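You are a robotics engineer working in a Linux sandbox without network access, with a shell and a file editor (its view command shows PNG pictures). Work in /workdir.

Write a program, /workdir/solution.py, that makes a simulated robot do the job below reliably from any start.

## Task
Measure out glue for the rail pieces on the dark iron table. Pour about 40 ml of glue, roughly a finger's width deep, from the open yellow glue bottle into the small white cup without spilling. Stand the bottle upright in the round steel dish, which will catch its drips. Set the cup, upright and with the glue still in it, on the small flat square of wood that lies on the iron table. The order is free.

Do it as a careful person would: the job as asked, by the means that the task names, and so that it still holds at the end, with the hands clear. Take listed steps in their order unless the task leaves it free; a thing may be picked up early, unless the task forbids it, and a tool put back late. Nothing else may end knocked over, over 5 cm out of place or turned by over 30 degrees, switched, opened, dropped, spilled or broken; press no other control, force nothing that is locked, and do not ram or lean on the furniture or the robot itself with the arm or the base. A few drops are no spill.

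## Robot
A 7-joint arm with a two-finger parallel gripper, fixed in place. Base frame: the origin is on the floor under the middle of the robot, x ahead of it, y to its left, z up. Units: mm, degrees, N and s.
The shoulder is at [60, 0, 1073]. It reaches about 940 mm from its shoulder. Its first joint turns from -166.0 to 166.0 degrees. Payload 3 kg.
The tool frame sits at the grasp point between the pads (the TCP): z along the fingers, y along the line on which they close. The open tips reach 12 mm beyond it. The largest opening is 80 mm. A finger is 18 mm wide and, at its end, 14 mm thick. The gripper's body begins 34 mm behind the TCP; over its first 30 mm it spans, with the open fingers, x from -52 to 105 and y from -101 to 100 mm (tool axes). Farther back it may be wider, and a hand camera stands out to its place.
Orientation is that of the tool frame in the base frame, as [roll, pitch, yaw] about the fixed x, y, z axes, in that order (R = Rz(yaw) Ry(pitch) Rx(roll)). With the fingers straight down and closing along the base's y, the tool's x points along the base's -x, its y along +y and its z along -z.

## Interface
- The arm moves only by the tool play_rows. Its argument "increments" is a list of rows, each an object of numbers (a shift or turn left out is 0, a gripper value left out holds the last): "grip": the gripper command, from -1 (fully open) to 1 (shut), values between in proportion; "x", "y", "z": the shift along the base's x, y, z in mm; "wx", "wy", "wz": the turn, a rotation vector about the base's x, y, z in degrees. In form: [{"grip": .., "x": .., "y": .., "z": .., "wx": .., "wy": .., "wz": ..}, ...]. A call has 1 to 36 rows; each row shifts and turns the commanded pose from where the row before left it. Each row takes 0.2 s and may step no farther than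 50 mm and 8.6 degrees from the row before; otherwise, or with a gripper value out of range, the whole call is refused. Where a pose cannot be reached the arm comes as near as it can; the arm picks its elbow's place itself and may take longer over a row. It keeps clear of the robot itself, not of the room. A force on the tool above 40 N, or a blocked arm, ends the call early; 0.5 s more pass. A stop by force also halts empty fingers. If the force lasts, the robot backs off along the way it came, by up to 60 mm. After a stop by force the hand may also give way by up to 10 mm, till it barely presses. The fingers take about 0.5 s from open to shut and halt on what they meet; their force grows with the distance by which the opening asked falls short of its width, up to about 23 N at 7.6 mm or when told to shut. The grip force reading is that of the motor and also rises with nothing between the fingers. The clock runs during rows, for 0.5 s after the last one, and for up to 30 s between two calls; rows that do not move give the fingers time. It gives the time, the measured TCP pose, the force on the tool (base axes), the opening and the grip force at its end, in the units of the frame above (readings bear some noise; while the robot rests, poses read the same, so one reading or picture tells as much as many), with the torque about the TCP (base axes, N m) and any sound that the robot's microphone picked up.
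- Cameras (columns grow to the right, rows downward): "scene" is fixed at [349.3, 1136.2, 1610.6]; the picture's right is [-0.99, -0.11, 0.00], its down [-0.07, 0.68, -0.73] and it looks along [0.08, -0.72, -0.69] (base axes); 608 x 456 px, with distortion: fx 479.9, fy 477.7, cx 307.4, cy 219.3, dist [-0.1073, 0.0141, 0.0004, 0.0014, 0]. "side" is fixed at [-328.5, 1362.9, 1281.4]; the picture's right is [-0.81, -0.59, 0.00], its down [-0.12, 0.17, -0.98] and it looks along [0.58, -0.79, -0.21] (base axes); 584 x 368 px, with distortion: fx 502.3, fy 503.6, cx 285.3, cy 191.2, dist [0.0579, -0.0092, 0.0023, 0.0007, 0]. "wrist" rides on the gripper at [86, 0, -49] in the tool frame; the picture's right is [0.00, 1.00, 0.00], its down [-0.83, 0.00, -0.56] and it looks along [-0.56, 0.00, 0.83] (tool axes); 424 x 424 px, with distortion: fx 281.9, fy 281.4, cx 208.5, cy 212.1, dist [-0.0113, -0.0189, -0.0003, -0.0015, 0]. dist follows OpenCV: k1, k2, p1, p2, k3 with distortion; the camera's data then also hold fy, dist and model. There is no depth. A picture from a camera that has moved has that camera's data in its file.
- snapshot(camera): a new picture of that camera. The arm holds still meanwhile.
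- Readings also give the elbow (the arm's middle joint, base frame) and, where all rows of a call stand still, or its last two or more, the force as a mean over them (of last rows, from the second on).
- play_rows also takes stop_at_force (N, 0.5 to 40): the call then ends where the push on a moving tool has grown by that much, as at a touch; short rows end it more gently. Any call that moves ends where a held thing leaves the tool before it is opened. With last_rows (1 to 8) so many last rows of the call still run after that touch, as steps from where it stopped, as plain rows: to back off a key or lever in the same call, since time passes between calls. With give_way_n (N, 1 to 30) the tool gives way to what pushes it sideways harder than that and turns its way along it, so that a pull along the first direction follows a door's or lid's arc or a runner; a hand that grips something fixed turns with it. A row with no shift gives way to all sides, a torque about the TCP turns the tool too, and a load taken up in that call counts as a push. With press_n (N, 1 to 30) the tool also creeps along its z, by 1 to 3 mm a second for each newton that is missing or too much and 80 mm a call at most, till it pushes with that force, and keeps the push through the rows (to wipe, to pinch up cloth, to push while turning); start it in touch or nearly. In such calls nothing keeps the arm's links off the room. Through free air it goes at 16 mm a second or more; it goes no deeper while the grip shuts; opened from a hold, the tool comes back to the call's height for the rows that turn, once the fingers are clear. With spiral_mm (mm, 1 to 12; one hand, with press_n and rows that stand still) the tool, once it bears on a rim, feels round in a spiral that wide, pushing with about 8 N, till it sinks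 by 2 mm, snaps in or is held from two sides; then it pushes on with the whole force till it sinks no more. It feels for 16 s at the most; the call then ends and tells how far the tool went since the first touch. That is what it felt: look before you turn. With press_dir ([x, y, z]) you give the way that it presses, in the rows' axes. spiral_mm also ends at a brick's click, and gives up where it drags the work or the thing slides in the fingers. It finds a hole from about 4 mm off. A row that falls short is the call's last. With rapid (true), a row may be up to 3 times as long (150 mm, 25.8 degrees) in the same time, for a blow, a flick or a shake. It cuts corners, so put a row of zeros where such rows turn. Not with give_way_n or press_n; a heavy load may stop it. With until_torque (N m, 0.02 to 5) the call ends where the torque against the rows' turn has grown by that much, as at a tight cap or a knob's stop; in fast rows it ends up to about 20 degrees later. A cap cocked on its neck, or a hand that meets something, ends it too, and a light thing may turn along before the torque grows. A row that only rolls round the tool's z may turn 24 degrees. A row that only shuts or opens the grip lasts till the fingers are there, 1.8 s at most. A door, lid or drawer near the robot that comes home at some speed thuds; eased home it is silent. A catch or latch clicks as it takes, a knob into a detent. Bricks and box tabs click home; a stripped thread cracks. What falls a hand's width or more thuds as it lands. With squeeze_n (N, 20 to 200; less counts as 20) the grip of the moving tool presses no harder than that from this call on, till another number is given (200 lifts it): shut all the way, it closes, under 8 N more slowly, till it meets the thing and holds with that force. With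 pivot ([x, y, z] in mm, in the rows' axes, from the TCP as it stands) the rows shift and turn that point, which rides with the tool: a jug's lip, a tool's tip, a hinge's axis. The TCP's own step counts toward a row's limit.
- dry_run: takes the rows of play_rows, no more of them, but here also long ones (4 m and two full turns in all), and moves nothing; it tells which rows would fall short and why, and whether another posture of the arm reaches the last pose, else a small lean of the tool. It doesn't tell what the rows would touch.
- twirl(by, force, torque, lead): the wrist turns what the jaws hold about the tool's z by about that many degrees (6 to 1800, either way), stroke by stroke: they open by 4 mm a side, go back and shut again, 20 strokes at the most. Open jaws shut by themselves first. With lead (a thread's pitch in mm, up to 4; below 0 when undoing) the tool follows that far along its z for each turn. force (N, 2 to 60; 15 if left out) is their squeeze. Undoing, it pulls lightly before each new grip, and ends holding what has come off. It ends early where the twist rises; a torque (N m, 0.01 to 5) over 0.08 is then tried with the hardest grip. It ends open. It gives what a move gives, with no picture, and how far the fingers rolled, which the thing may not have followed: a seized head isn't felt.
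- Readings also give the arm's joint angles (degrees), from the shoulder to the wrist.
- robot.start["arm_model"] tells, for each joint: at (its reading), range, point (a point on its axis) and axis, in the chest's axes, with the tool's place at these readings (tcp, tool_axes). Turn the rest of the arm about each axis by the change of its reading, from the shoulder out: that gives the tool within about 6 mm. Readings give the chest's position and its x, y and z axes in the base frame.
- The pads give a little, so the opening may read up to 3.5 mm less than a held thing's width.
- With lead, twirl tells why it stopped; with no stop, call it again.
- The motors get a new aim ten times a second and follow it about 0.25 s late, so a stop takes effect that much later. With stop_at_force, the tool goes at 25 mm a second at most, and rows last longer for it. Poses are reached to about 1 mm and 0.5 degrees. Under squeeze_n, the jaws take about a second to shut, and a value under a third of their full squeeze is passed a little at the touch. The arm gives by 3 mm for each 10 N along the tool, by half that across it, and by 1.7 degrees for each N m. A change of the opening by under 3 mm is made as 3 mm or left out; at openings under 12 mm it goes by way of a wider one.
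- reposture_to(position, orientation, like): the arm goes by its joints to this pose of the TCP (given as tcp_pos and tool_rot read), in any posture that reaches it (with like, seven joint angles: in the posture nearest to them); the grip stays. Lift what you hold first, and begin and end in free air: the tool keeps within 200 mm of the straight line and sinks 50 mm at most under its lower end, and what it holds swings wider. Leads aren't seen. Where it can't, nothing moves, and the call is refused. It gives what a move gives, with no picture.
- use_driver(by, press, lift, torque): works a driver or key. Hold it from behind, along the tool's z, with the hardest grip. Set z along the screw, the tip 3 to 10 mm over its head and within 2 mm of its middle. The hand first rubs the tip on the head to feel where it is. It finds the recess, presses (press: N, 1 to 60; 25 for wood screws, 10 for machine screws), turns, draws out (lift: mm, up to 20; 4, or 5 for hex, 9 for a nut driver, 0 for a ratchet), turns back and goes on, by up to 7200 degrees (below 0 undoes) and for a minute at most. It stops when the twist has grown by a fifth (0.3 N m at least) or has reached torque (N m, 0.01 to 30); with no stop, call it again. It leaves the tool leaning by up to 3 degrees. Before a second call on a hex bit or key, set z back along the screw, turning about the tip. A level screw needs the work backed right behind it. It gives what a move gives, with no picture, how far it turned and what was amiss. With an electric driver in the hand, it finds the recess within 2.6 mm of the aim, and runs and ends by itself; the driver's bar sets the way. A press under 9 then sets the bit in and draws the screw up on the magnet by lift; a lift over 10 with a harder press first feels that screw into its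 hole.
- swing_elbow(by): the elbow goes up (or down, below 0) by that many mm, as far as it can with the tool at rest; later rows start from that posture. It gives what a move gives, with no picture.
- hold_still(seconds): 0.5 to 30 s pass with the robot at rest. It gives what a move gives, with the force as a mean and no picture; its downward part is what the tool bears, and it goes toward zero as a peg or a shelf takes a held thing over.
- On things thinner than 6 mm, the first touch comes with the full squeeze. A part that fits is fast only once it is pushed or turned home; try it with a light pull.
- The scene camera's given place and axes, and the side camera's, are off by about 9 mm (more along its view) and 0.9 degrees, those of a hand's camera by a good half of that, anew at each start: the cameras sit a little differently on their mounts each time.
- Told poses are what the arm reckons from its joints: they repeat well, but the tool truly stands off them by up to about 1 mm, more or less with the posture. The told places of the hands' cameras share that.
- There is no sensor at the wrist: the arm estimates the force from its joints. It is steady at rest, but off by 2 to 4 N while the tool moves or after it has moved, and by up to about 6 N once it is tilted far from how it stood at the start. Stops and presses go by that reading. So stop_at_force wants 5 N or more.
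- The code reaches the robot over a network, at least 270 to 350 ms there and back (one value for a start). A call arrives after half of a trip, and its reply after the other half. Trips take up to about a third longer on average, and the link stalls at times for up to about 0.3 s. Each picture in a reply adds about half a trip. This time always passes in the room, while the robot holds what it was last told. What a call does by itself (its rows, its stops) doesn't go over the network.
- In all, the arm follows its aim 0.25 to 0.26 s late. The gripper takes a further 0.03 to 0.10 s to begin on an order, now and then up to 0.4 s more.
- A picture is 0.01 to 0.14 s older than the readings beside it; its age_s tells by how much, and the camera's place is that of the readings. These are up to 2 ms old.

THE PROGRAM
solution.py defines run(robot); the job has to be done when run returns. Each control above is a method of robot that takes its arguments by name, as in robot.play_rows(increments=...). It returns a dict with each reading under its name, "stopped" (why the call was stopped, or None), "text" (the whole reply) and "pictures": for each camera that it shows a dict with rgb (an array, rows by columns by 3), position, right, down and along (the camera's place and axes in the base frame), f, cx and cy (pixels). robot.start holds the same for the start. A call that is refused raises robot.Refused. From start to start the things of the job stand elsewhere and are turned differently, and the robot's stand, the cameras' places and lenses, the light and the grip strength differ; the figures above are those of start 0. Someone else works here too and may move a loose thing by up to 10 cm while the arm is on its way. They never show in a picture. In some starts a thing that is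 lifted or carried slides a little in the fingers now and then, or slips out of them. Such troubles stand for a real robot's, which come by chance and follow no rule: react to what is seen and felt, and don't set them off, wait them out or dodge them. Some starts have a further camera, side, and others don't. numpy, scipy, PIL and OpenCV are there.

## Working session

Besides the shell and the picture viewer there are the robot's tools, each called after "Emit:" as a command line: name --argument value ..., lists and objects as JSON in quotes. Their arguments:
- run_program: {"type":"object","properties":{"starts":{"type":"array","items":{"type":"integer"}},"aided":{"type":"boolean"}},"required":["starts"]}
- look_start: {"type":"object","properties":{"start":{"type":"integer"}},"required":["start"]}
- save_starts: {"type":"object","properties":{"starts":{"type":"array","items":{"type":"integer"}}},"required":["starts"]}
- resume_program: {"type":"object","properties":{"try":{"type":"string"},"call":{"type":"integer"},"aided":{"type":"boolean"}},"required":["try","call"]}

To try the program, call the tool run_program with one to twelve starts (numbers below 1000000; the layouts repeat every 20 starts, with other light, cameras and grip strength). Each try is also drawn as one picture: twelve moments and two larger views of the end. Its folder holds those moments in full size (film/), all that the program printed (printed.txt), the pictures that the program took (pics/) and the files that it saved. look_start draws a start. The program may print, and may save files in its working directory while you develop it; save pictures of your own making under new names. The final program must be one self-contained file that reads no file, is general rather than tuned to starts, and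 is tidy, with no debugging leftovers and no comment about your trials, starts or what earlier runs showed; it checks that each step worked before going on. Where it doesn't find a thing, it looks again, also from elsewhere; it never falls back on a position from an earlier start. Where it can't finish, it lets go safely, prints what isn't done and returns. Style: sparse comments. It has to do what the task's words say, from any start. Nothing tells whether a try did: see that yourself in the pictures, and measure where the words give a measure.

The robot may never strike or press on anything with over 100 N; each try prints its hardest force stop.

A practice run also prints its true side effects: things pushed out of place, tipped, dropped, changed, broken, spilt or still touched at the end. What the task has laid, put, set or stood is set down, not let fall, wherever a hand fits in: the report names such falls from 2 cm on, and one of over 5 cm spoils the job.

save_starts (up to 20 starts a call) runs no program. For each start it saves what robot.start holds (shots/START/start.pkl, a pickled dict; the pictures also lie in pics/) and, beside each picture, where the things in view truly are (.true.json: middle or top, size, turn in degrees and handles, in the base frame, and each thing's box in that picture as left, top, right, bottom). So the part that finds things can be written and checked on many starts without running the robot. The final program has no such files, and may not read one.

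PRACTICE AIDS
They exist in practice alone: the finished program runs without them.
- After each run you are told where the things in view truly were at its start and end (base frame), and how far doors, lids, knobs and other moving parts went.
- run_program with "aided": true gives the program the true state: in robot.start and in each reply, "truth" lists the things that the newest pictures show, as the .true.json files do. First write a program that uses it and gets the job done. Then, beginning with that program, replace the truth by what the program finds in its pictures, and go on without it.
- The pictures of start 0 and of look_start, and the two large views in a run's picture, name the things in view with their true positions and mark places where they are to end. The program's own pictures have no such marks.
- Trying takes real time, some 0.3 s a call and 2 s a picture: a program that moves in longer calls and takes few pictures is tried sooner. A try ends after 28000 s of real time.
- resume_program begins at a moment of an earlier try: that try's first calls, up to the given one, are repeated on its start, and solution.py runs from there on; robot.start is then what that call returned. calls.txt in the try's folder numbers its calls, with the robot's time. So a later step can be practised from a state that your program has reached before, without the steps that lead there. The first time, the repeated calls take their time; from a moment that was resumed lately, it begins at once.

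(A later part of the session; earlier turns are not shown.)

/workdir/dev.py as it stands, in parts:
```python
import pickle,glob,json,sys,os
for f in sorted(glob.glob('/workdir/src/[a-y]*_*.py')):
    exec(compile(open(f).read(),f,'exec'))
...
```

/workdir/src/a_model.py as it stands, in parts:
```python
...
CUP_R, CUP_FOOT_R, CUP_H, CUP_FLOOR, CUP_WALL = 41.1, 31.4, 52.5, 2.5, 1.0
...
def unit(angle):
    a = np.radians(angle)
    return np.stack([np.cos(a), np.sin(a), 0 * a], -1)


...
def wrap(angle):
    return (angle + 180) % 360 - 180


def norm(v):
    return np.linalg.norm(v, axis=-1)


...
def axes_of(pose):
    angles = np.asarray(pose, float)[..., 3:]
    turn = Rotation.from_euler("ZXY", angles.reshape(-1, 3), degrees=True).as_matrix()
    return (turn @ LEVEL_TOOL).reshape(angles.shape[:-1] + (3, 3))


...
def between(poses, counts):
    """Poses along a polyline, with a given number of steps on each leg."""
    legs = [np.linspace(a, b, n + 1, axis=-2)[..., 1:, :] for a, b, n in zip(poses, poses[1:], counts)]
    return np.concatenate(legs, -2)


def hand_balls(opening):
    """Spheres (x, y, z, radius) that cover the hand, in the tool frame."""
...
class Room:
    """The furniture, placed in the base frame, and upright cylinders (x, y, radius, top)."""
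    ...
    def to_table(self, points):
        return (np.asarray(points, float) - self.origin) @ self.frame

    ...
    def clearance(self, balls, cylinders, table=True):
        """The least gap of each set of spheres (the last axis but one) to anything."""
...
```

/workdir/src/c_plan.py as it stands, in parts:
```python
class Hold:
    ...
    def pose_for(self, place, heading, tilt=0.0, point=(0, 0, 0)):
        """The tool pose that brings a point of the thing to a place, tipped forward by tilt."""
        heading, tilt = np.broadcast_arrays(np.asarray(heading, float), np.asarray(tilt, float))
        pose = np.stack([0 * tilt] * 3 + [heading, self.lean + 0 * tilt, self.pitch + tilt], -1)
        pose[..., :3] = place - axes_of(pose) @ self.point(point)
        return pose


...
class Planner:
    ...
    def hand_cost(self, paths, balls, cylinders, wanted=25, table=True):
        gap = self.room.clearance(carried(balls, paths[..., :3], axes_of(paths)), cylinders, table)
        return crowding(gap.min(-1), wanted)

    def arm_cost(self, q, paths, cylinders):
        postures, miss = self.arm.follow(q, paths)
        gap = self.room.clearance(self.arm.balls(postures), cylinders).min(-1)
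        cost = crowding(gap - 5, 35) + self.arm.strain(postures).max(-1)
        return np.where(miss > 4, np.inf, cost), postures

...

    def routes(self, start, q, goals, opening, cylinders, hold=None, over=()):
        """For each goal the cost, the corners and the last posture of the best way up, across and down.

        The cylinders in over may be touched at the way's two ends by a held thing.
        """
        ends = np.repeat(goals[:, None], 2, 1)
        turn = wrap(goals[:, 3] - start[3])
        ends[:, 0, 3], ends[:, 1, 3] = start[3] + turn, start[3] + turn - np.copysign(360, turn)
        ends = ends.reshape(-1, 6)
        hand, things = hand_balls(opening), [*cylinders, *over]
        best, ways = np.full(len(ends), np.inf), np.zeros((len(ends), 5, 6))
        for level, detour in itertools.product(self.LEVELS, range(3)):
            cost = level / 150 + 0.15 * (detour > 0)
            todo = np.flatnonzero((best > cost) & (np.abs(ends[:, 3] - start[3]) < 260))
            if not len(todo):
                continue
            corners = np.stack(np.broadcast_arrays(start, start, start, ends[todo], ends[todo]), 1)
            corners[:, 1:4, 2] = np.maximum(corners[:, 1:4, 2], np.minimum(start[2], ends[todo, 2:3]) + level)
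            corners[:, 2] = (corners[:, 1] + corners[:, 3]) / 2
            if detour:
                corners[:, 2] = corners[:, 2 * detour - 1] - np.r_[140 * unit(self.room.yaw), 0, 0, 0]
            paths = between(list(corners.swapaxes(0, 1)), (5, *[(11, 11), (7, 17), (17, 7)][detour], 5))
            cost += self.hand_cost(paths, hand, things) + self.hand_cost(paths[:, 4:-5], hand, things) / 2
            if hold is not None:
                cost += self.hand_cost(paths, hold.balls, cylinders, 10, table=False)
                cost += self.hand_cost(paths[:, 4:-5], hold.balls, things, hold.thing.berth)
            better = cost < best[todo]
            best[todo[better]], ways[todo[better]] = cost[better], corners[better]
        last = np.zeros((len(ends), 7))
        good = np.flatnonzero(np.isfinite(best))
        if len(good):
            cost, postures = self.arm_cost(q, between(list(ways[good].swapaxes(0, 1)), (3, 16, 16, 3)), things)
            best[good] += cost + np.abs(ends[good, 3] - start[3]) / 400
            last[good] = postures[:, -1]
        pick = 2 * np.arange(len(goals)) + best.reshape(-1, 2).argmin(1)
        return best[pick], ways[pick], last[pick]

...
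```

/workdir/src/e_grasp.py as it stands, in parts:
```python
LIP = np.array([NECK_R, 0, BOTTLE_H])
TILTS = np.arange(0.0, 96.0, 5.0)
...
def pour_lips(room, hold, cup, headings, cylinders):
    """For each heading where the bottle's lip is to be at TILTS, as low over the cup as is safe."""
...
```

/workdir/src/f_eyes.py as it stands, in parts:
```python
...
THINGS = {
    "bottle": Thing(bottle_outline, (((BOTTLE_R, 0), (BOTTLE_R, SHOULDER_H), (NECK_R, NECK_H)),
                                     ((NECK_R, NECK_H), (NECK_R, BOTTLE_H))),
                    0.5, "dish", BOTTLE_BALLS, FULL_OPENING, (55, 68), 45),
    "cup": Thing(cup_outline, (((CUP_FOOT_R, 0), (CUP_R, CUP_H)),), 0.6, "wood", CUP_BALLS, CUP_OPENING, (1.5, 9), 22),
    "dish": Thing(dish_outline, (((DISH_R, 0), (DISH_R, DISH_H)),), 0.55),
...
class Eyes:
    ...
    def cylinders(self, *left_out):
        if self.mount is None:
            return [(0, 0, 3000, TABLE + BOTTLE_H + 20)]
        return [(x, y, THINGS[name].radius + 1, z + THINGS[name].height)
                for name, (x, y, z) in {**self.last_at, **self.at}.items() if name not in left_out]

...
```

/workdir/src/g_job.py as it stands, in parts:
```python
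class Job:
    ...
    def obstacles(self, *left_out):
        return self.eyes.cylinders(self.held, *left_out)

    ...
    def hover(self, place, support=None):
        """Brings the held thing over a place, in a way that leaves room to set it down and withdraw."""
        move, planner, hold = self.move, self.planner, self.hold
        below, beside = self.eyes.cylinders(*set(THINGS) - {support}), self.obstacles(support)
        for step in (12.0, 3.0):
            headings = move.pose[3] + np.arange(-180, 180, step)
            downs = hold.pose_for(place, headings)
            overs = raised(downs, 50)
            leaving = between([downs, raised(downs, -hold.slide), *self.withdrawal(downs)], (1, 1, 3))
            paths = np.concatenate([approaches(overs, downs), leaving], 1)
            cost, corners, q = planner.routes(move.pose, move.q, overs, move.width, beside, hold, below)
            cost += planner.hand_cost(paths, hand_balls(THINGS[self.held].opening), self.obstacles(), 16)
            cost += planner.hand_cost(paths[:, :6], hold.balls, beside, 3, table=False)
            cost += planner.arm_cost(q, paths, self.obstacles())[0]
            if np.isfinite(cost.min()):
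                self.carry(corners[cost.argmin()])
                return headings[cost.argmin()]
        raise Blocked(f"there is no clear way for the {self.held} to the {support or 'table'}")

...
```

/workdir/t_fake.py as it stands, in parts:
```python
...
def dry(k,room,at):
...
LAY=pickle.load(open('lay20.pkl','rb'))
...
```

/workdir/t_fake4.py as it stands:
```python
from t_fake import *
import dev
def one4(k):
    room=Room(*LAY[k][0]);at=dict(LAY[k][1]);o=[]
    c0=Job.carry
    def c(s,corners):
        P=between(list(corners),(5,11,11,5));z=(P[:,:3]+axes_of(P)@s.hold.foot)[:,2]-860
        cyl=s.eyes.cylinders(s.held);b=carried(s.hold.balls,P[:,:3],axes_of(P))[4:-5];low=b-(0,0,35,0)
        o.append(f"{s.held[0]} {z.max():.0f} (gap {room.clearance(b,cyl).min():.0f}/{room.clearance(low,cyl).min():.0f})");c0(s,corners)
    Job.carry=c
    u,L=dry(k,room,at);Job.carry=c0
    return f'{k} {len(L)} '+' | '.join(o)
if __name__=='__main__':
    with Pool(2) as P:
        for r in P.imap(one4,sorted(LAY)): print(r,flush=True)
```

```bash
cd /workdir; cat src/f_eyes.py
```

```text
class Thing(NamedTuple):
    outline: Callable
    profiles: tuple  # convex pieces, each as (radius, height) circles
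    sure: float  # the rating from which it counts as found
    support: str = None
    balls: np.ndarray = None
    opening: float = 0.0
    widths: tuple = ()
    berth: float = 0.0  # the gap wanted round it while it is carried

    @property
    def radius(self):
        return max(radius for radius, _ in self.profiles[0])

    @property
    def height(self):
        return self.profiles[-1][-1][1]

    def gripped(self, width):
        return self.widths[0] < width < self.widths[1]

    def solids(self, foot, axes=np.eye(3), margin=2.5):
        return [foot + np.concatenate([circle(radius + margin, height, 24) for radius, height in profile]) @ axes.T
                for profile in self.profiles]


THINGS = {
    "bottle": Thing(bottle_outline, (((BOTTLE_R, 0), (BOTTLE_R, SHOULDER_H), (NECK_R, NECK_H)),
                                     ((NECK_R, NECK_H), (NECK_R, BOTTLE_H))),
                    0.5, "dish", BOTTLE_BALLS, FULL_OPENING, (55, 68), 45),
    "cup": Thing(cup_outline, (((CUP_FOOT_R, 0), (CUP_R, CUP_H)),), 0.6, "wood", CUP_BALLS, CUP_OPENING, (1.5, 9), 22),
    "dish": Thing(dish_outline, (((DISH_R, 0), (DISH_R, DISH_H)),), 0.55),
    "wood": Thing(wood_outline, (((48.0, 0), (48.0, WOOD_H)),), 0.7),
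    "jar": Thing(jar_outline, (((JAR_R, 0), (JAR_R, JAR_H)),), 0.3),
}
NEEDED = ("bottle", "cup", "dish", "wood")
SEATS = {"wood": (WOOD_H, 40.0), "dish": (DISH_FLOOR, 36.0)}  # how high and how wide a support carries a thing


def turned(name, places):
    turns = np.arange(0, 180, 15) if name == "wood" else [0]
    return np.c_[np.repeat(places, len(turns), 0), np.tile(turns, len(places))]


class Eyes:
    """Takes pictures and keeps track of where the things stand."""

    def __init__(self, robot, move, arm):
        self.robot, self.move, self.arm = robot, move, arm
        self.room = self.mount = None
        self.scene_mount, self.at, self.last_at, self.false_alarms = np.zeros(6), {}, {}, 0
        pictures = robot.start["pictures"]
        self.first = [self.scene(pictures["scene"]), self.wrist(pictures["wrist"])]

    def hand(self):
        return carried(hand_balls(self.move.width), self.move.pose[:3], axes_of(self.move.pose))

    def in_hand(self, name, hold):
        tool = axes_of(self.move.pose)
        return THINGS[name].solids(self.move.pose[:3] + tool @ hold.foot, tool @ hold.axes) if name else []

    def snapshot(self, camera):
        return self.robot.snapshot(camera=camera)["pictures"][camera]

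    def wrist(self, picture=None):
        view = View(picture or self.snapshot("wrist"))
        if self.mount is None:
            return view.without(ball_solids(self.hand()[-8:] + (0, 0, 0, 2)))
        return view.corrected(self.mount).without(ball_solids(self.hand()[-8:]))

    def scene(self, picture=None):
        view = View(picture or self.snapshot("scene"))
        return view.corrected(self.scene_mount).without(ball_solids(np.r_[self.hand(), self.arm.balls(self.move.q)]))

    def scene_middle(self):
        scene = self.first[0]
        return scene.position + scene.axes[:, 2] * (TABLE - scene.position[2]) / scene.axes[2, 2]

    def camera_sag(self):
        """How much lower on the level hand the wrist camera sits than it is said to."""
        return self.mount[1] * CAMERA_ALONG[2] - self.mount[2] * CAMERA_ALONG[0]

    def find_room(self, views):
        self.room, score = find_room(self.first + views)
        return score > 0.25

    def cylinders(self, *left_out):
        if self.mount is None:
            return [(0, 0, 3000, TABLE + BOTTLE_H + 20)]
        return [(x, y, THINGS[name].radius + 1, z + THINGS[name].height)
                for name, (x, y, z) in {**self.last_at, **self.at}.items() if name not in left_out]

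    def missing(self):
        return [name for name in NEEDED if name not in self.at]

    def seat(self, support):
        return self.at[support] + SEATS[support][0] * UP

    def stands_on(self, name, support):
        if name not in self.at or support not in self.at:
            return False
        offset = self.at[name] - self.seat(support)
        return abs(offset[2]) < 5 and norm(offset) < {"wood": 12, "dish": 28}[support]

    def cup_lost_from_wood(self):
        return "cup" not in self.at and "cup" in self.last_at and self.last_at["cup"][2] > TABLE + 5

    def lose(self, name):
        if name in self.at:
            self.last_at[name] = self.at.pop(name)

    def guesses(self, name, places, held=None):
        """Ways for a thing to stand at those of these places on the table that have room for it."""
        thing, local = THINGS[name], self.room.to_table(places)
        places = places[(local[:, 0] > 0) & (local[:, 0] < 560) & (np.abs(local[:, 1]) > 80) & (local[:, 1] < 700)]
        for other in set(self.at) - {name, held, thing.support}:
            if THINGS[other].support != name:
                apart = norm(places[:, :2] - self.at[other][:2])
                places = places[apart > 0.8 * thing.radius + 0.6 * THINGS[other].radius]
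        if thing.support in self.at:
            height, reach = SEATS[thing.support]
            off = norm(places - self.at[thing.support])
            places = np.r_[places[off > reach], places[off <= reach] + height * UP]
        return turned(name, places)

    def search(self, name, views, guesses, blurs=(8, 4, 2), least=0.45):
        if not len(guesses):
            return None, -1.0
        guess, score = search(THINGS[name].outline, views, guesses, (1, 1, 0, 1.5 * (name == "wood")), blurs, least)
        return guess[:3], score

    def uncovered(self, name, views, held=None):
        """The views less what may hide this thing."""
        taller = [solid for other, place in self.at.items() for solid in THINGS[other].solids(place)
                  if other not in (held, "jar") and THINGS[other].height > THINGS[name].height]
        return [view.without(taller + self.room.overhead_bars()) for view in views]

    def find(self, name, views, guesses):
        """Tells whether a missing thing is found; far from where it last stood it must be plain to see."""
        place, score = self.search(name, self.uncovered(name, views), guesses)
        shift = norm(place - self.last_at[name]) if name in self.last_at and score > 0 else np.nan
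        if score > THINGS[name].sure + 0.12 * (shift > 150):
            self.at[name] = place
            self.false_alarms += int(shift < 10)
        return name in self.at

    def seek(self, views):
        """Searches the whole table for what is missing."""
        places = self.room.to_base(grid(np.arange(10, 560, 10), np.arange(-400, 690, 10), [TABLE]))
        for name in THINGS:
            if name not in self.at:
                self.find(name, views, self.guesses(name, places))
        if self.cup_lost_from_wood() and self.find("cup", views, turned("cup", places + WOOD_H * UP)):
            self.at["wood"] = self.at["cup"] - WOOD_H * UP  # they were moved together

    def study(self, views):
        self.mount = calibrate(views)
        views = [view.corrected(self.mount) for view in views]
        self.room = refine_room(self.room, views)
        self.seek(views)

    def align_scene(self):
        """Corrects the scene camera so that it sees the things where the wrist camera has found them."""
        scene, views = self.first[0], [self.first[0], self.scene()]
        near = grid(np.arange(-48, 49, 6), np.arange(-48, 49, 6), [0])
        middles = np.array([THINGS[name].height / 2 * UP for name in NEEDED])
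        places = np.array([self.at[name] for name in NEEDED])
        seen = np.array([self.search(name, self.uncovered(name, views), turned(name, self.at[name] + near))[0]
                         for name in NEEDED])

        def directions(view, points):
            local = (points + middles - view.position) @ view.axes
            return 1000 * local[:, :2] / local[:, 2:]

        def residuals(mount):
            error = directions(scene.corrected(mount), places) - directions(scene, seen)
            return np.r_[error.ravel(), mount / (6, 6, 9, 0.6, 0.6, 0.6)]

        rough = least_squares(residuals, np.zeros(6), loss="soft_l1", f_scale=2).x
        self.scene_mount = least_squares(residuals, rough, loss="cauchy", f_scale=2).x

    def sight(self, name, views):
        """How much of a thing's outline these views can show, where it is thought to be."""
        guesses = turned(name, self.at[name][None])
        return sum(np.isfinite(THINGS[name].outline(view, guesses, 3)).mean() for view in views)

    def follow(self, name, views, held):
        """The place of a thing that may have been moved; None if it is gone from there and not found nearby."""
        old, sure = self.at[name], THINGS[name].sure
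        around = grid(np.arange(-120, 121, 10), np.arange(-120, 121, 10), [TABLE - old[2]])
        far, far_score = self.search(name, views, self.guesses(name, old + around, held))
        if self.sight(name, views) < 0.35 + 0.5 * self.false_alarms:
            return far if far_score > sure + 0.15 and norm(far - old) > 20 else old
        place, score = self.search(name, views, turned(name, old[None]), (4, 2), 0.15)
        if far_score > max(sure, score + 0.15):
            place, score = far, far_score
        if score < 0.25:
            return None
        doubt = 8 if self.sight(name, views[:1]) > 0.35 else 20  # the scene camera alone is less exact
        return place if score > sure and norm(place - old) > doubt else old

    def review(self, target=None, held=None, hold=None):
        """Looks whether things still stand where they were, closest at the target. Returns their shifts."""
        views = [view.without(self.in_hand(held, hold)) for view in (self.wrist(), self.scene())]
        shifts = {}
        for name in [name for name in NEEDED if name in self.at and name != held]:
            if name == "wood" and (held == "bottle" and self.stands_on("cup", "wood") or self.cup_lost_from_wood()):
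                continue
            old, clear = self.at[name], self.uncovered(name, views, held)
            place = self.follow(name, clear, held)
            if place is None:
                self.lose(name)
                continue
            self.at[name] = place
            if name == target and self.sight(name, clear[:1]) > 0.7:
                place, score = self.search(name, clear[:1], turned(name, self.at[name][None]), (3, 1.5))
                if score > 0.35:
                    self.at[name] = place
            shifts[name] = norm(self.at[name] - old)
        return shifts

    def confirms(self, name):
        """Tells whether the cup or the bottle, now close to the fingers, is still in its place."""
        near = grid(np.arange(-5, 6), np.arange(-5, 6), [0], [0]) + np.r_[self.at[name], 0]
        outline, blur, least = (rim_outline, 1.5, 0.4) if name == "cup" else (bottle_outline, 3, 0.22)
        return rate(outline, self.uncovered(name, [self.wrist()]), near, blur, 0.25).max() > least

    def update_hold(self, hold, picture=None):
        """Follows the bottle's slide and swing between the pads. If it is not seen there, it has slid all the way."""
        if hold.dangling:
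            return
        view, tool = View(picture or self.snapshot("wrist")).corrected(self.mount), axes_of(self.move.pose)
        view.position, view.axes = (view.position - self.move.pose[:3]) @ tool, tool.T @ view.axes
        guess, score = fit_held(view, hold)
        mouth, swing, axes = guess[:3], guess[3], swing_matrix(guess[3]) @ hold.axes
        shift = norm(mouth - hold.point(BOTTLE_H * UP))
        if score - bare_flanks(view, mouth, axes) / 2 < (0.42 if shift < 8 else 0.5):
            hold.foot = hold.point((hold.height - SHOULDER_H - 2) * UP)
        elif score > 0.5 and (shift > 2.5 or abs(swing) > 3):
            hold.foot, hold.axes, hold.pitch = mouth - BOTTLE_H * axes[:, 2], axes, hold.pitch + swing

    def gauge(self, hold=None):
        """The ml of glue in the cup, or None if the cup's inside is not seen."""
        picture = self.snapshot("wrist")
        view = self.wrist(picture)
        if hold:
            self.update_hold(hold, picture)
            view = view.without(self.in_hand("bottle", hold))
        rough = self.search("cup", [view], turned("cup", self.at["cup"][None]), (4, 2), 0.3)[0]
        for guess in (self.at["cup"], rough):
            cup = fit_rim(view, guess)
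            if cup is not None:
                self.at["cup"] = np.r_[cup[:2], guess[2]]
                return glue_volume(view, cup)
        return None


def resting_volume(gauge):
    """The ml of glue in the cup after a pour, from a few readings; None if there is none."""
    volumes = [volume for volume in (gauge() for _ in range(3)) if volume is not None]
    return float(np.median(volumes)) + LEVEL_LAG if volumes else None
```

```bash
cd /workdir; cp -r src src_033; python - <<'EOF'
s=open('src/c_plan.py').read()
s=s.replace("""            paths = between(list(corners.swapaxes(0, 1)), (5, *[(11, 11), (7, 17), (17, 7)][detour], 5))
            cost += self.hand_cost(paths, hand, things) + self.hand_cost(paths[:, 4:-5], hand, things) / 2
""","""            steps = max(5, level // 15)
            paths = between(list(corners.swapaxes(0, 1)), (steps, *[(11, 11), (7, 17), (17, 7)][detour], steps))
            across = paths[:, steps - 1:-steps]
            cost += self.hand_cost(paths, hand, things) + self.hand_cost(across, hand, things) / 2
""").replace("self.hand_cost(paths[:, 4:-5], hold.balls, things, hold.thing.berth)","self.hand_cost(across, hold.balls, things, hold.thing.berth)")
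open('src/c_plan.py','w').write(s)
EOF
time python t_fake4.py; cat t_fake2.py
```

```text
0 0 c 70 (gap 26/-1) | b 112 (gap 42/8) | b 112 (gap 36/1)
1 0 c 70 (gap 20/1) | b 112 (gap 44/18) | b 112 (gap 43/12)
2 0 c 70 (gap 35/1) | b 127 (gap 34/19) | b 112 (gap 38/11)
3 0 c 70 (gap 22/1) | b 112 (gap 42/9) | b 112 (gap 36/1)
4 0 c 70 (gap 31/1) | b 112 (gap 35/-0) | b 112 (gap 44/12)
5 0 c 70 (gap 11/-23) | b 112 (gap 34/6) | b 112 (gap 44/12)
6 0 c 70 (gap 29/-4) | b 112 (gap 42/8) | b 112 (gap 36/8)
7 0 c 72 (gap 29/-5) | b 112 (gap 35/-0) | b 112 (gap 44/12)
8 0 c 69 (gap 19/-2) | b 127 (gap 48/19) | b 112 (gap 38/12)
9 0 c 70 (gap 36/1) | b 112 (gap 35/-0) | b 112 (gap 44/12)
10 0 c 70 (gap 33/-1) | b 112 (gap 34/-1) | b 112 (gap 44/12)
11 0 c 70 (gap 17/1) | b 112 (gap 34/-1) | b 112 (gap 41/12)
12 17 c 50 (gap 11/-23) | b 97 (gap 54/20) | c 70 (gap 25/-4) | b 86 (gap 44/8) | b 86 (gap 44/8) | b 86 (gap 44/8) | b 86 (gap 44/8) | b 86 (gap 44/8) | b 86 (gap 44/8) | b 86 (gap 44/8) | b 86 (gap 44/8) | b 86 (gap 44/8) | b 86 (gap 44/8) | b 86 (gap 44/8) | b 86 (gap 44/8) | b 86 (gap 44/8) | b 86 (gap 44/8)
13 0 c 70 (gap 34/-1) | b 112 (gap 34/-1) | b 112 (gap 41/12)
14 0 c 70 (gap 16/-5) | b 112 (gap 35/0) | b 112 (gap 36/1)
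15 0 c 70 (gap 36/1) | b 112 (gap 40/12) | b 112 (gap 44/12)
16 0 c 70 (gap 22/-1) | b 112 (gap 44/12) | b 112 (gap 38/5)
17 0 c 70 (gap 33/-1) | b 112 (gap 40/18) | b 112 (gap 36/1)
18 0 c 70 (gap 23/1) | b 112 (gap 30/1) | b 112 (gap 36/9)
19 0 c 70 (gap 33/1) | b 112 (gap 39/16) | b 112 (gap 42/12)
from t_fake import *
import traceback
def one2(a):
    k,name,p=a;room=Room(*LAY[k][0]);at=dict(LAY[k][1]);t=time.time()
    if name: at[name]=room.to_base([*p,TABLE])
    u,L=dry(k,room,at)
    return f'{k} {name} {np.round(p)} {u} {len(L)} {round(time.time()-t)}s {sorted(set(l[14:] for l in L))}'
if __name__=='__main__':
    with Pool(2) as P:
        for r in P.imap(one2,[(k,None,(0,0)) for k in sorted(LAY)]): print(r,flush=True)
real	1m51.752s
user	2m26.687s
sys	0m0.711s
```

```bash
cd /workdir; cat > t_fake6.py <<'EOF'
from t_fake import *
k=12
room=Room(*LAY[k][0]);at=dict(LAY[k][1])
print({n:room.to_table(p).round() for n,p in at.items()})
c0=Job.carry
def c(s,corners):
    for p in corners:
        f=p[:3]+axes_of(p)@s.hold.foot
        print(f"   {s.held} foot {room.to_table(f).round()-[0,0,860]} head {wrap(p[3]-room.yaw):.0f} pitch {p[5]:.0f}",file=sys.stderr)
    print(file=sys.stderr)
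    c0(s,corners)
Job.carry=c
u,L=dry(k,room,at);print(u,L[:6])
EOF
python t_fake6.py 2>&1 | head -50 ; python t_fake6.py 2>/dev/null; grep -l "start12\b" -r runs --include=*.txt 2>/dev/null | head -3; ls runs | grep -E "start(12|112|212|312|412|512|612|712|732)$"
```

```text
   cup foot [371. 160.  12.] head 112 pitch 70
   cup foot [371. 160.  12.] head 112 pitch 70
   cup foot [369. 163.  31.] head 112 pitch 70
   cup foot [367. 165.  50.] head 112 pitch 70
   cup foot [367. 165.  50.] head 112 pitch 70

   bottle foot [251. 159.  12.] head -48 pitch 14
   bottle foot [251. 159.  97.] head -48 pitch 14
   bottle foot [182. 241.  97.] head -42 pitch 14
   bottle foot [113. 324.  97.] head -36 pitch 14
   bottle foot [113. 324.  64.] head -36 pitch 14

   cup foot [367. 165.  12.] head 104 pitch 70
   cup foot [367. 165.  37.] head 104 pitch 70
   cup foot [227. 165.  37.] head 104 pitch 70
   cup foot [127. 129.  70.] head -136 pitch 70
   cup foot [127. 129.  70.] head -136 pitch 70

   bottle foot [113. 324.  26.] head 129 pitch 14
   bottle foot [113. 324.  86.] head 129 pitch 14
   bottle foot [113. 324.  86.] head 129 pitch 14
   bottle foot [113. 324.  86.] head 129 pitch 14
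   bottle foot [113. 324.  64.] head 129 pitch 14

   bottle foot [113. 324.  26.] head 129 pitch 14
   bottle foot [113. 324.  86.] head 129 pitch 14
   bottle foot [113. 324.  86.] head 129 pitch 14
   bottle foot [113. 324.  86.] head 129 pitch 14
   bottle foot [113. 324.  64.] head 129 pitch 14

   bottle foot [113. 324.  26.] head 129 pitch 14
   bottle foot [113. 324.  86.] head 129 pitch 14
   bottle foot [113. 324.  86.] head 129 pitch 14
   bottle foot [113. 324.  86.] head 129 pitch 14
   bottle foot [113. 324.  64.] head 129 pitch 14

   bottle foot [113. 324.  26.] head 129 pitch 14
   bottle foot [113. 324.  86.] head 129 pitch 14
   bottle foot [113. 324.  86.] head 129 pitch 14
   bottle foot [113. 324.  86.] head 129 pitch 14
   bottle foot [113. 324.  64.] head 129 pitch 14

   bottle foot [113. 324.  26.] head 129 pitch 14
   bottle foot [113. 324.  86.] head 129 pitch 14
   bottle foot [113. 324.  86.] head 129 pitch 14
   bottle foot [113. 324.  86.] head 129 pitch 14
   bottle foot [113. 324.  64.] head 129 pitch 14

   bottle foot [113. 324.  26.] head 129 pitch 14
   bottle foot [113. 324.  86.] head 129 pitch 14
{'bottle': array([251., 159., 860.]), 'cup': array([367., 165., 860.]), 'dish': array([113., 324., 860.]), 'wood': array([127., 129., 860.]), 'jar': array([453., 317., 860.])}
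['the cup holds 0 ml of glue', 'the bottle is not in the dish'] ['Trying again: there is no clear way for the cup to the wood.', 'Trying again: there is no room to pour.', 'Trying again: there is no room to pour.', 'Trying again: there is no room to pour.', 'Trying again: there is no room to pour.', 'Trying again: there is no room to pour.']
011_start112
013_start112
022_start412
029_start112
032_start712
033_start732
```

```bash
cd /workdir; cat > t_fake7.py <<'EOF'
from t_fake import *
k=12
room=Room(*LAY[k][0]);at=dict(LAY[k][1])
def gp(self):
    move, planner, things, cup = self.move, self.planner, self.obstacles(), self.eyes.at["cup"]
    headings = np.arange(0, 360, 12.)
    lips = pour_lips(planner.room, self.hold, cup, headings, things)
    arcs, fall = self.hold.pose_for(lips, headings[:, None], TILTS, LIP), lips[:, -5, 2] - cup[2] - CUP_H
    print('q',move.q,file=sys.stderr)
    for lv in ((0, 25, 40, 60, 85, 115, 150, 190, 250),(115,150,190,250),(150,190,250)):
        planner.LEVELS=lv
        cost, corners, q = planner.routes(move.pose, move.q, arcs[:, 0], move.width, things, self.hold)
        c2=planner.arm_cost(q, arcs, things)[0]
        for h,a,b,f,c in zip(headings,cost,c2,fall,corners):
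            if np.isfinite(a): print(lv[0],round(wrap(h-room.yaw)),round(a,2),round(b,2),round(f),round(c[1,2]-c[0,2]),round(c[4,3]-c[0,3]),file=sys.stderr)
    sys.exit()
Job.go_to_pour=gp
u,L=dry(k,room,at)
EOF
python t_fake7.py 2>&1 | head -80
```

```text
q [ 59.5  37.2 -22.7  96.5  90.8  88.3  49. ]
```

```bash
cd /workdir; python - <<'EOF'
s=open('src/c_plan.py').read()
s=s.replace('''    def routes(self, start, q, goals, opening, cylinders, hold=None, over=()):
        """For each goal the cost, the corners and the last posture of the best way up, across and down.

        The cylinders in over may be touched at the way's two ends by a held thing.
        """
''','''    def routes(self, start, q, goals, opening, cylinders, hold=None):
        """For each goal the cost, the corners and the last posture of the best way up, across and down."""
''')
s=s.replace("        hand, things = hand_balls(opening), [*cylinders, *over]\n","        hand = hand_balls(opening)\n")
s=s.replace("cost += self.hand_cost(paths, hand, things) + self.hand_cost(across, hand, things) / 2","cost += self.hand_cost(paths, hand, cylinders) + self.hand_cost(across, hand, cylinders) / 2")
s=s.replace("cost += self.hand_cost(paths, hold.balls, cylinders, 10, table=False)","cost += self.hand_cost(paths, hold.balls, (), 10, table=False)")
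s=s.replace("self.hand_cost(across, hold.balls, things, hold.thing.berth)","self.hand_cost(across, hold.balls, cylinders, hold.thing.berth)")
s=s.replace("(3, 16, 16, 3)), things)","(3, 16, 16, 3)), cylinders)")
open('src/c_plan.py','w').write(s)
s=open('src/g_job.py').read()
s=s.replace("""        move, planner, hold = self.move, self.planner, self.hold
        below, beside = self.eyes.cylinders(*set(THINGS) - {support}), self.obstacles(support)
""","""        move, planner, hold, things = self.move, self.planner, self.hold, self.obstacles()
""")
s=s.replace("""            cost, corners, q = planner.routes(move.pose, move.q, overs, move.width, beside, hold, below)
            cost += planner.hand_cost(paths, hand_balls(THINGS[self.held].opening), self.obstacles(), 16)
            cost += planner.hand_cost(paths[:, :6], hold.balls, beside, 3, table=False)
            cost += planner.arm_cost(q, paths, self.obstacles())[0]
""","""            cost, corners, q = planner.routes(move.pose, move.q, overs, move.width, things, hold)
            cost += planner.hand_cost(paths, hand_balls(THINGS[self.held].opening), things, 16)
            cost += planner.hand_cost(paths[:, :6], hold.balls, self.obstacles(support), 3, table=False)
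            cost += planner.arm_cost(q, paths, things)[0]
""")
open('src/g_job.py','w').write(s)
EOF
diff -r src_033 src; time python t_fake4.py
```

```text
diff -r src_033/c_plan.py src/c_plan.py
71,75c71,72
<     def routes(self, start, q, goals, opening, cylinders, hold=None, over=()):
<         """For each goal the cost, the corners and the last posture of the best way up, across and down.
< 
<         The cylinders in over may be touched at the way's two ends by a held thing.
<         """
---
>     def routes(self, start, q, goals, opening, cylinders, hold=None):
>         """For each goal the cost, the corners and the last posture of the best way up, across and down."""
80c77
<         hand, things = hand_balls(opening), [*cylinders, *over]
---
>         hand = hand_balls(opening)
92,93c89,92
<             paths = between(list(corners.swapaxes(0, 1)), (5, *[(11, 11), (7, 17), (17, 7)][detour], 5))
<             cost += self.hand_cost(paths, hand, things) + self.hand_cost(paths[:, 4:-5], hand, things) / 2
---
>             steps = max(5, level // 15)
>             paths = between(list(corners.swapaxes(0, 1)), (steps, *[(11, 11), (7, 17), (17, 7)][detour], steps))
>             across = paths[:, steps - 1:-steps]
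>             cost += self.hand_cost(paths, hand, cylinders) + self.hand_cost(across, hand, cylinders) / 2
95,96c94,95
<                 cost += self.hand_cost(paths, hold.balls, cylinders, 10, table=False)
<                 cost += self.hand_cost(paths[:, 4:-5], hold.balls, things, hold.thing.berth)
---
>                 cost += self.hand_cost(paths, hold.balls, (), 10, table=False)
>                 cost += self.hand_cost(across, hold.balls, cylinders, hold.thing.berth)
102c101
<             cost, postures = self.arm_cost(q, between(list(ways[good].swapaxes(0, 1)), (3, 16, 16, 3)), things)
---
>             cost, postures = self.arm_cost(q, between(list(ways[good].swapaxes(0, 1)), (3, 16, 16, 3)), cylinders)
diff -r src_033/g_job.py src/g_job.py
180,181c180
<         move, planner, hold = self.move, self.planner, self.hold
<         below, beside = self.eyes.cylinders(*set(THINGS) - {support}), self.obstacles(support)
---
>         move, planner, hold, things = self.move, self.planner, self.hold, self.obstacles()
188,191c187,190
<             cost, corners, q = planner.routes(move.pose, move.q, overs, move.width, beside, hold, below)
<             cost += planner.hand_cost(paths, hand_balls(THINGS[self.held].opening), self.obstacles(), 16)
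<             cost += planner.hand_cost(paths[:, :6], hold.balls, beside, 3, table=False)
<             cost += planner.arm_cost(q, paths, self.obstacles())[0]
---
>             cost, corners, q = planner.routes(move.pose, move.q, overs, move.width, things, hold)
>             cost += planner.hand_cost(paths, hand_balls(THINGS[self.held].opening), things, 16)
>             cost += planner.hand_cost(paths[:, :6], hold.balls, self.obstacles(support), 3, table=False)
>             cost += planner.arm_cost(q, paths, things)[0]
0 0 c 70 (gap 26/-1) | b 112 (gap 42/8) | b 112 (gap 36/1)
1 0 c 70 (gap 20/1) | b 112 (gap 44/18) | b 112 (gap 43/12)
2 0 c 70 (gap 35/1) | b 127 (gap 34/19) | b 112 (gap 38/11)
3 0 c 70 (gap 22/1) | b 112 (gap 42/9) | b 112 (gap 36/1)
4 0 c 70 (gap 31/1) | b 112 (gap 35/-0) | b 112 (gap 44/12)
5 0 c 70 (gap 11/-23) | b 112 (gap 34/6) | b 112 (gap 44/12)
6 0 c 70 (gap 29/-4) | b 112 (gap 42/8) | b 112 (gap 36/8)
7 0 c 72 (gap 29/-5) | b 112 (gap 35/-0) | b 112 (gap 44/12)
8 0 c 69 (gap 19/-2) | b 127 (gap 48/19) | b 112 (gap 38/12)
9 0 c 70 (gap 36/1) | b 112 (gap 35/-0) | b 112 (gap 44/12)
10 0 c 70 (gap 33/-1) | b 112 (gap 34/-1) | b 112 (gap 44/12)
11 0 c 70 (gap 17/1) | b 112 (gap 34/-1) | b 112 (gap 41/12)
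12 1 c 50 (gap 11/-23) | b 97 (gap 54/20) | c 70 (gap 25/-4) | b 112 (gap 39/4) | b 112 (gap 37/3)
13 0 c 70 (gap 34/-1) | b 112 (gap 34/-1) | b 112 (gap 41/12)
14 0 c 70 (gap 16/-5) | b 112 (gap 35/0) | b 112 (gap 36/1)
15 0 c 70 (gap 36/1) | b 112 (gap 40/12) | b 112 (gap 44/12)
16 0 c 70 (gap 22/-1) | b 112 (gap 44/12) | b 112 (gap 38/5)
17 0 c 70 (gap 33/-1) | b 112 (gap 40/18) | b 112 (gap 36/1)
18 0 c 70 (gap 23/1) | b 112 (gap 30/1) | b 112 (gap 36/9)
19 0 c 70 (gap 33/1) | b 112 (gap 39/16) | b 112 (gap 42/12)
real	0m30.540s
user	0m59.394s
sys	0m0.338s
```

```bash
cd /workdir; cat t_fake3.py; cat ft.sh; wc -l f.txt f1.txt f2.txt; grep -c FAIL f.txt f1.txt f2.txt
```

```text
from t_fake import *
import traceback,dev
go=Mover.go
def go2(s,corners,*a,**k):
    try: return go(s,corners,*a,**k)
    except Blocked as b:
        print([f.name for f in traceback.extract_stack()][-6:],s.q,s.pose,s.aim,file=sys.stderr);raise
Mover.go=go2
for p in ((447,147),(475,160)):
    k=14;room=Room(*LAY[k][0]);at=dict(LAY[k][1]);at['cup']=room.to_base([*p,TABLE])
    print(room.origin,room.yaw,at['cup'])
    u,L=dry(k,room,at);print(u,L[:8])
export OMP_NUM_THREADS=1 OPENBLAS_NUM_THREADS=1
(timeout 560 python3 fake.py "range($1,$2,2)" > f1.txt 2>&1 & timeout 560 python3 fake.py "range($1+1,$2,2)" > f2.txt 2>&1; wait)
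cat f1.txt f2.txt | tr -d '\n' | sed 's/cpu=[0-9]*;/&\n/g' | cut -c1-${3:-230}
  160 f.txt
   10 f1.txt
   10 f2.txt
  180 total
f.txt:0
f1.txt:0
f2.txt:0
```

```bash
cd /workdir; sed -i "s#glob.glob('/workdir/src/\[a-y\]\*_\*.py')#glob.glob('/workdir/'+os.environ.get('SRC','src')+'/[a-y]*_*.py')#" dev.py; head -3 dev.py; cat > t_fake8.py <<'EOF'
from t_fake import *
RAD={'bottle':32,'cup':42,'dish':75,'wood':50,'jar':36}
def one8(seed):
    r=np.random.default_rng(seed);k=seed%20
    room=Room(*LAY[k][0]);at=dict(LAY[k][1]);name=r.choice(['bottle','cup','dish','wood'])
    for _ in range(200):
        p=at[name]+r.uniform(50,100)*unit(r.uniform(0,360));l=room.to_table(p)
        h={'bottle':168,'cup':52,'dish':42,'wood':20}[name]
        b=np.array([[*p[:2],z,RAD[name]] for z in np.arange(860+30,860+h+31,20)])
        if l[0]>RAD[name]*.8 and l[1]>59+RAD[name]+5 and l[1]<714-RAD[name] and l[0]<560-RAD[name] and all(norm(p[:2]-q[:2])>RAD[name]+RAD[n]+5 for n,q in at.items() if n!=name) and (name!='bottle' or room.clearance(b,(),False)>5): break
    at[name]=p;t=time.time()
    u,L=dry(k,room,at);u=[x for x in u if 'ml' not in x or ' 0 ml' in x]
    return f'{seed} {k} {name} {np.round(l[:2])} {"FAIL" if u else "ok"} {len(L)} {round(time.time()-t)}s {sorted(set(l[14:] for l in L))}'
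if __name__=='__main__':
    with Pool(2) as P:
        for r in P.imap(one8,range(int(sys.argv[1]),int(sys.argv[2]))): print(r,flush=True)
EOF
export OMP_NUM_THREADS=1 OPENBLAS_NUM_THREADS=1; (timeout 280 python t_fake8.py 0 100 > p_new.txt; SRC=src_033 timeout 280 python t_fake8.py 0 100 > p_old.txt); wc -l p_new.txt p_old.txt; echo NEW; grep -v "ok 0" p_new.txt; echo OLD; grep -v "ok 0" p_old.txt
```

```text
import pickle,glob,json,sys,os
for f in sorted(glob.glob('/workdir/'+os.environ.get('SRC','src')+'/[a-y]*_*.py')):
    exec(compile(open(f).read(),f,'exec'))
  47 p_new.txt
  47 p_old.txt
  94 total
NEW
12 12 dish [149. 415.] ok 1 10s ['there is no clear way for the cup to the wood.']
14 14 bottle [ 450. -189.] FAIL 18 241s ['', 'there is no room to pour.', 'there is nowhere to put the bottle.']
32 12 wood [ 71. 184.] ok 1 10s ['there is no clear way for the cup to the wood.']
OLD
12 12 dish [149. 415.] ok 1 11s ['there is no clear way for the cup to the wood.']
14 14 bottle [ 450. -189.] FAIL 18 242s ['', 'there is no room to pour.', 'there is nowhere to put the bottle.']
32 12 wood [ 71. 184.] ok 1 11s ['there is no clear way for the cup to the wood.']
```

```bash
cd /workdir; sed -i 's/and l\[1\]>59+RAD\[name\]+5/and abs(l[1])>59+RAD[name]+5 and l[1]*room.to_table(at[name])[1]>0/' t_fake8.py; export OMP_NUM_THREADS=1 OPENBLAS_NUM_THREADS=1; timeout 570 python t_fake8.py 0 200 > p_new.txt; wc -l p_new.txt; grep -v "ok 0" p_new.txt
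```

```text
200 p_new.txt
12 12 dish [149. 415.] ok 1 10s ['there is no clear way for the cup to the wood.']
32 12 wood [ 71. 184.] ok 1 11s ['there is no clear way for the cup to the wood.']
52 12 wood [ 49. 119.] ok 1 10s ['there is no clear way for the cup to the wood.']
54 14 cup [423. 217.] FAIL 18 3s ['', 'there is no clear way to the cup.']
72 12 wood [133. 179.] ok 1 10s ['there is no clear way for the cup to the wood.']
92 12 cup [335. 208.] ok 1 4s ['there is no clear way to the cup.']
112 12 bottle [227. 217.] ok 1 8s ['there is no clear way for the cup to the wood.']
125 5 cup [457. 196.] FAIL 18 122s ['', 'there is no clear way for the cup to the wood.', 'there is no clear way to the cup.', 'there is nowhere to put the cup.']
132 12 wood [ 57. 126.] ok 1 9s ['there is no clear way for the cup to the wood.']
152 12 dish [173. 344.] ok 1 10s ['there is no clear way for the cup to the wood.']
172 12 cup [408. 231.] FAIL 18 2s ['', 'there is no clear way to the cup.']
192 12 wood [ 95. 174.] ok 1 9s ['there is no clear way for the cup to the wood.']
```

```bash
cd /workdir; export OMP_NUM_THREADS=1 OPENBLAS_NUM_THREADS=1; for s in 54 125 172; do SRC=src_033 timeout 200 python t_fake8.py $s $((s+1)); done
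```

```text
54 14 cup [423. 217.] FAIL 18 2s ['', 'there is no clear way to the cup.']
125 5 cup [457. 196.] FAIL 18 114s ['', 'there is no clear way for the cup to the wood.', 'there is no clear way to the cup.', 'there is nowhere to put the cup.']
172 12 cup [408. 231.] FAIL 18 2s ['', 'there is no clear way to the cup.']
```

```bash
cd /workdir; cat src/*.py > solution.py; cp solution.py keep_034.py; python -m pyflakes solution.py 2>&1 | head; awk 'length>120' solution.py | wc -l; python - <<'EOF'
import ast,re,collections
s=open('solution.py').read();t=ast.parse(s)
names=set()
for n in ast.walk(t):
    if isinstance(n,(ast.FunctionDef,ast.ClassDef)): names.add(n.name)
    if isinstance(n,ast.Name) and isinstance(n.ctx,ast.Store): names.add(n.id)
    if isinstance(n,ast.arg): names.add(n.arg)
    if isinstance(n,ast.Attribute) and isinstance(n.ctx,ast.Store): names.add(n.attr)
c=collections.Counter(re.findall(r'\w+',s))
print([n for n in names if c[n]<2])
EOF
rm -rf runs/*/pics; df -h . | tail -1
```

```text
python3.13: No module named pyflakes
0
[]
/dev/vda        252G  6.5G   75G   8% /
```

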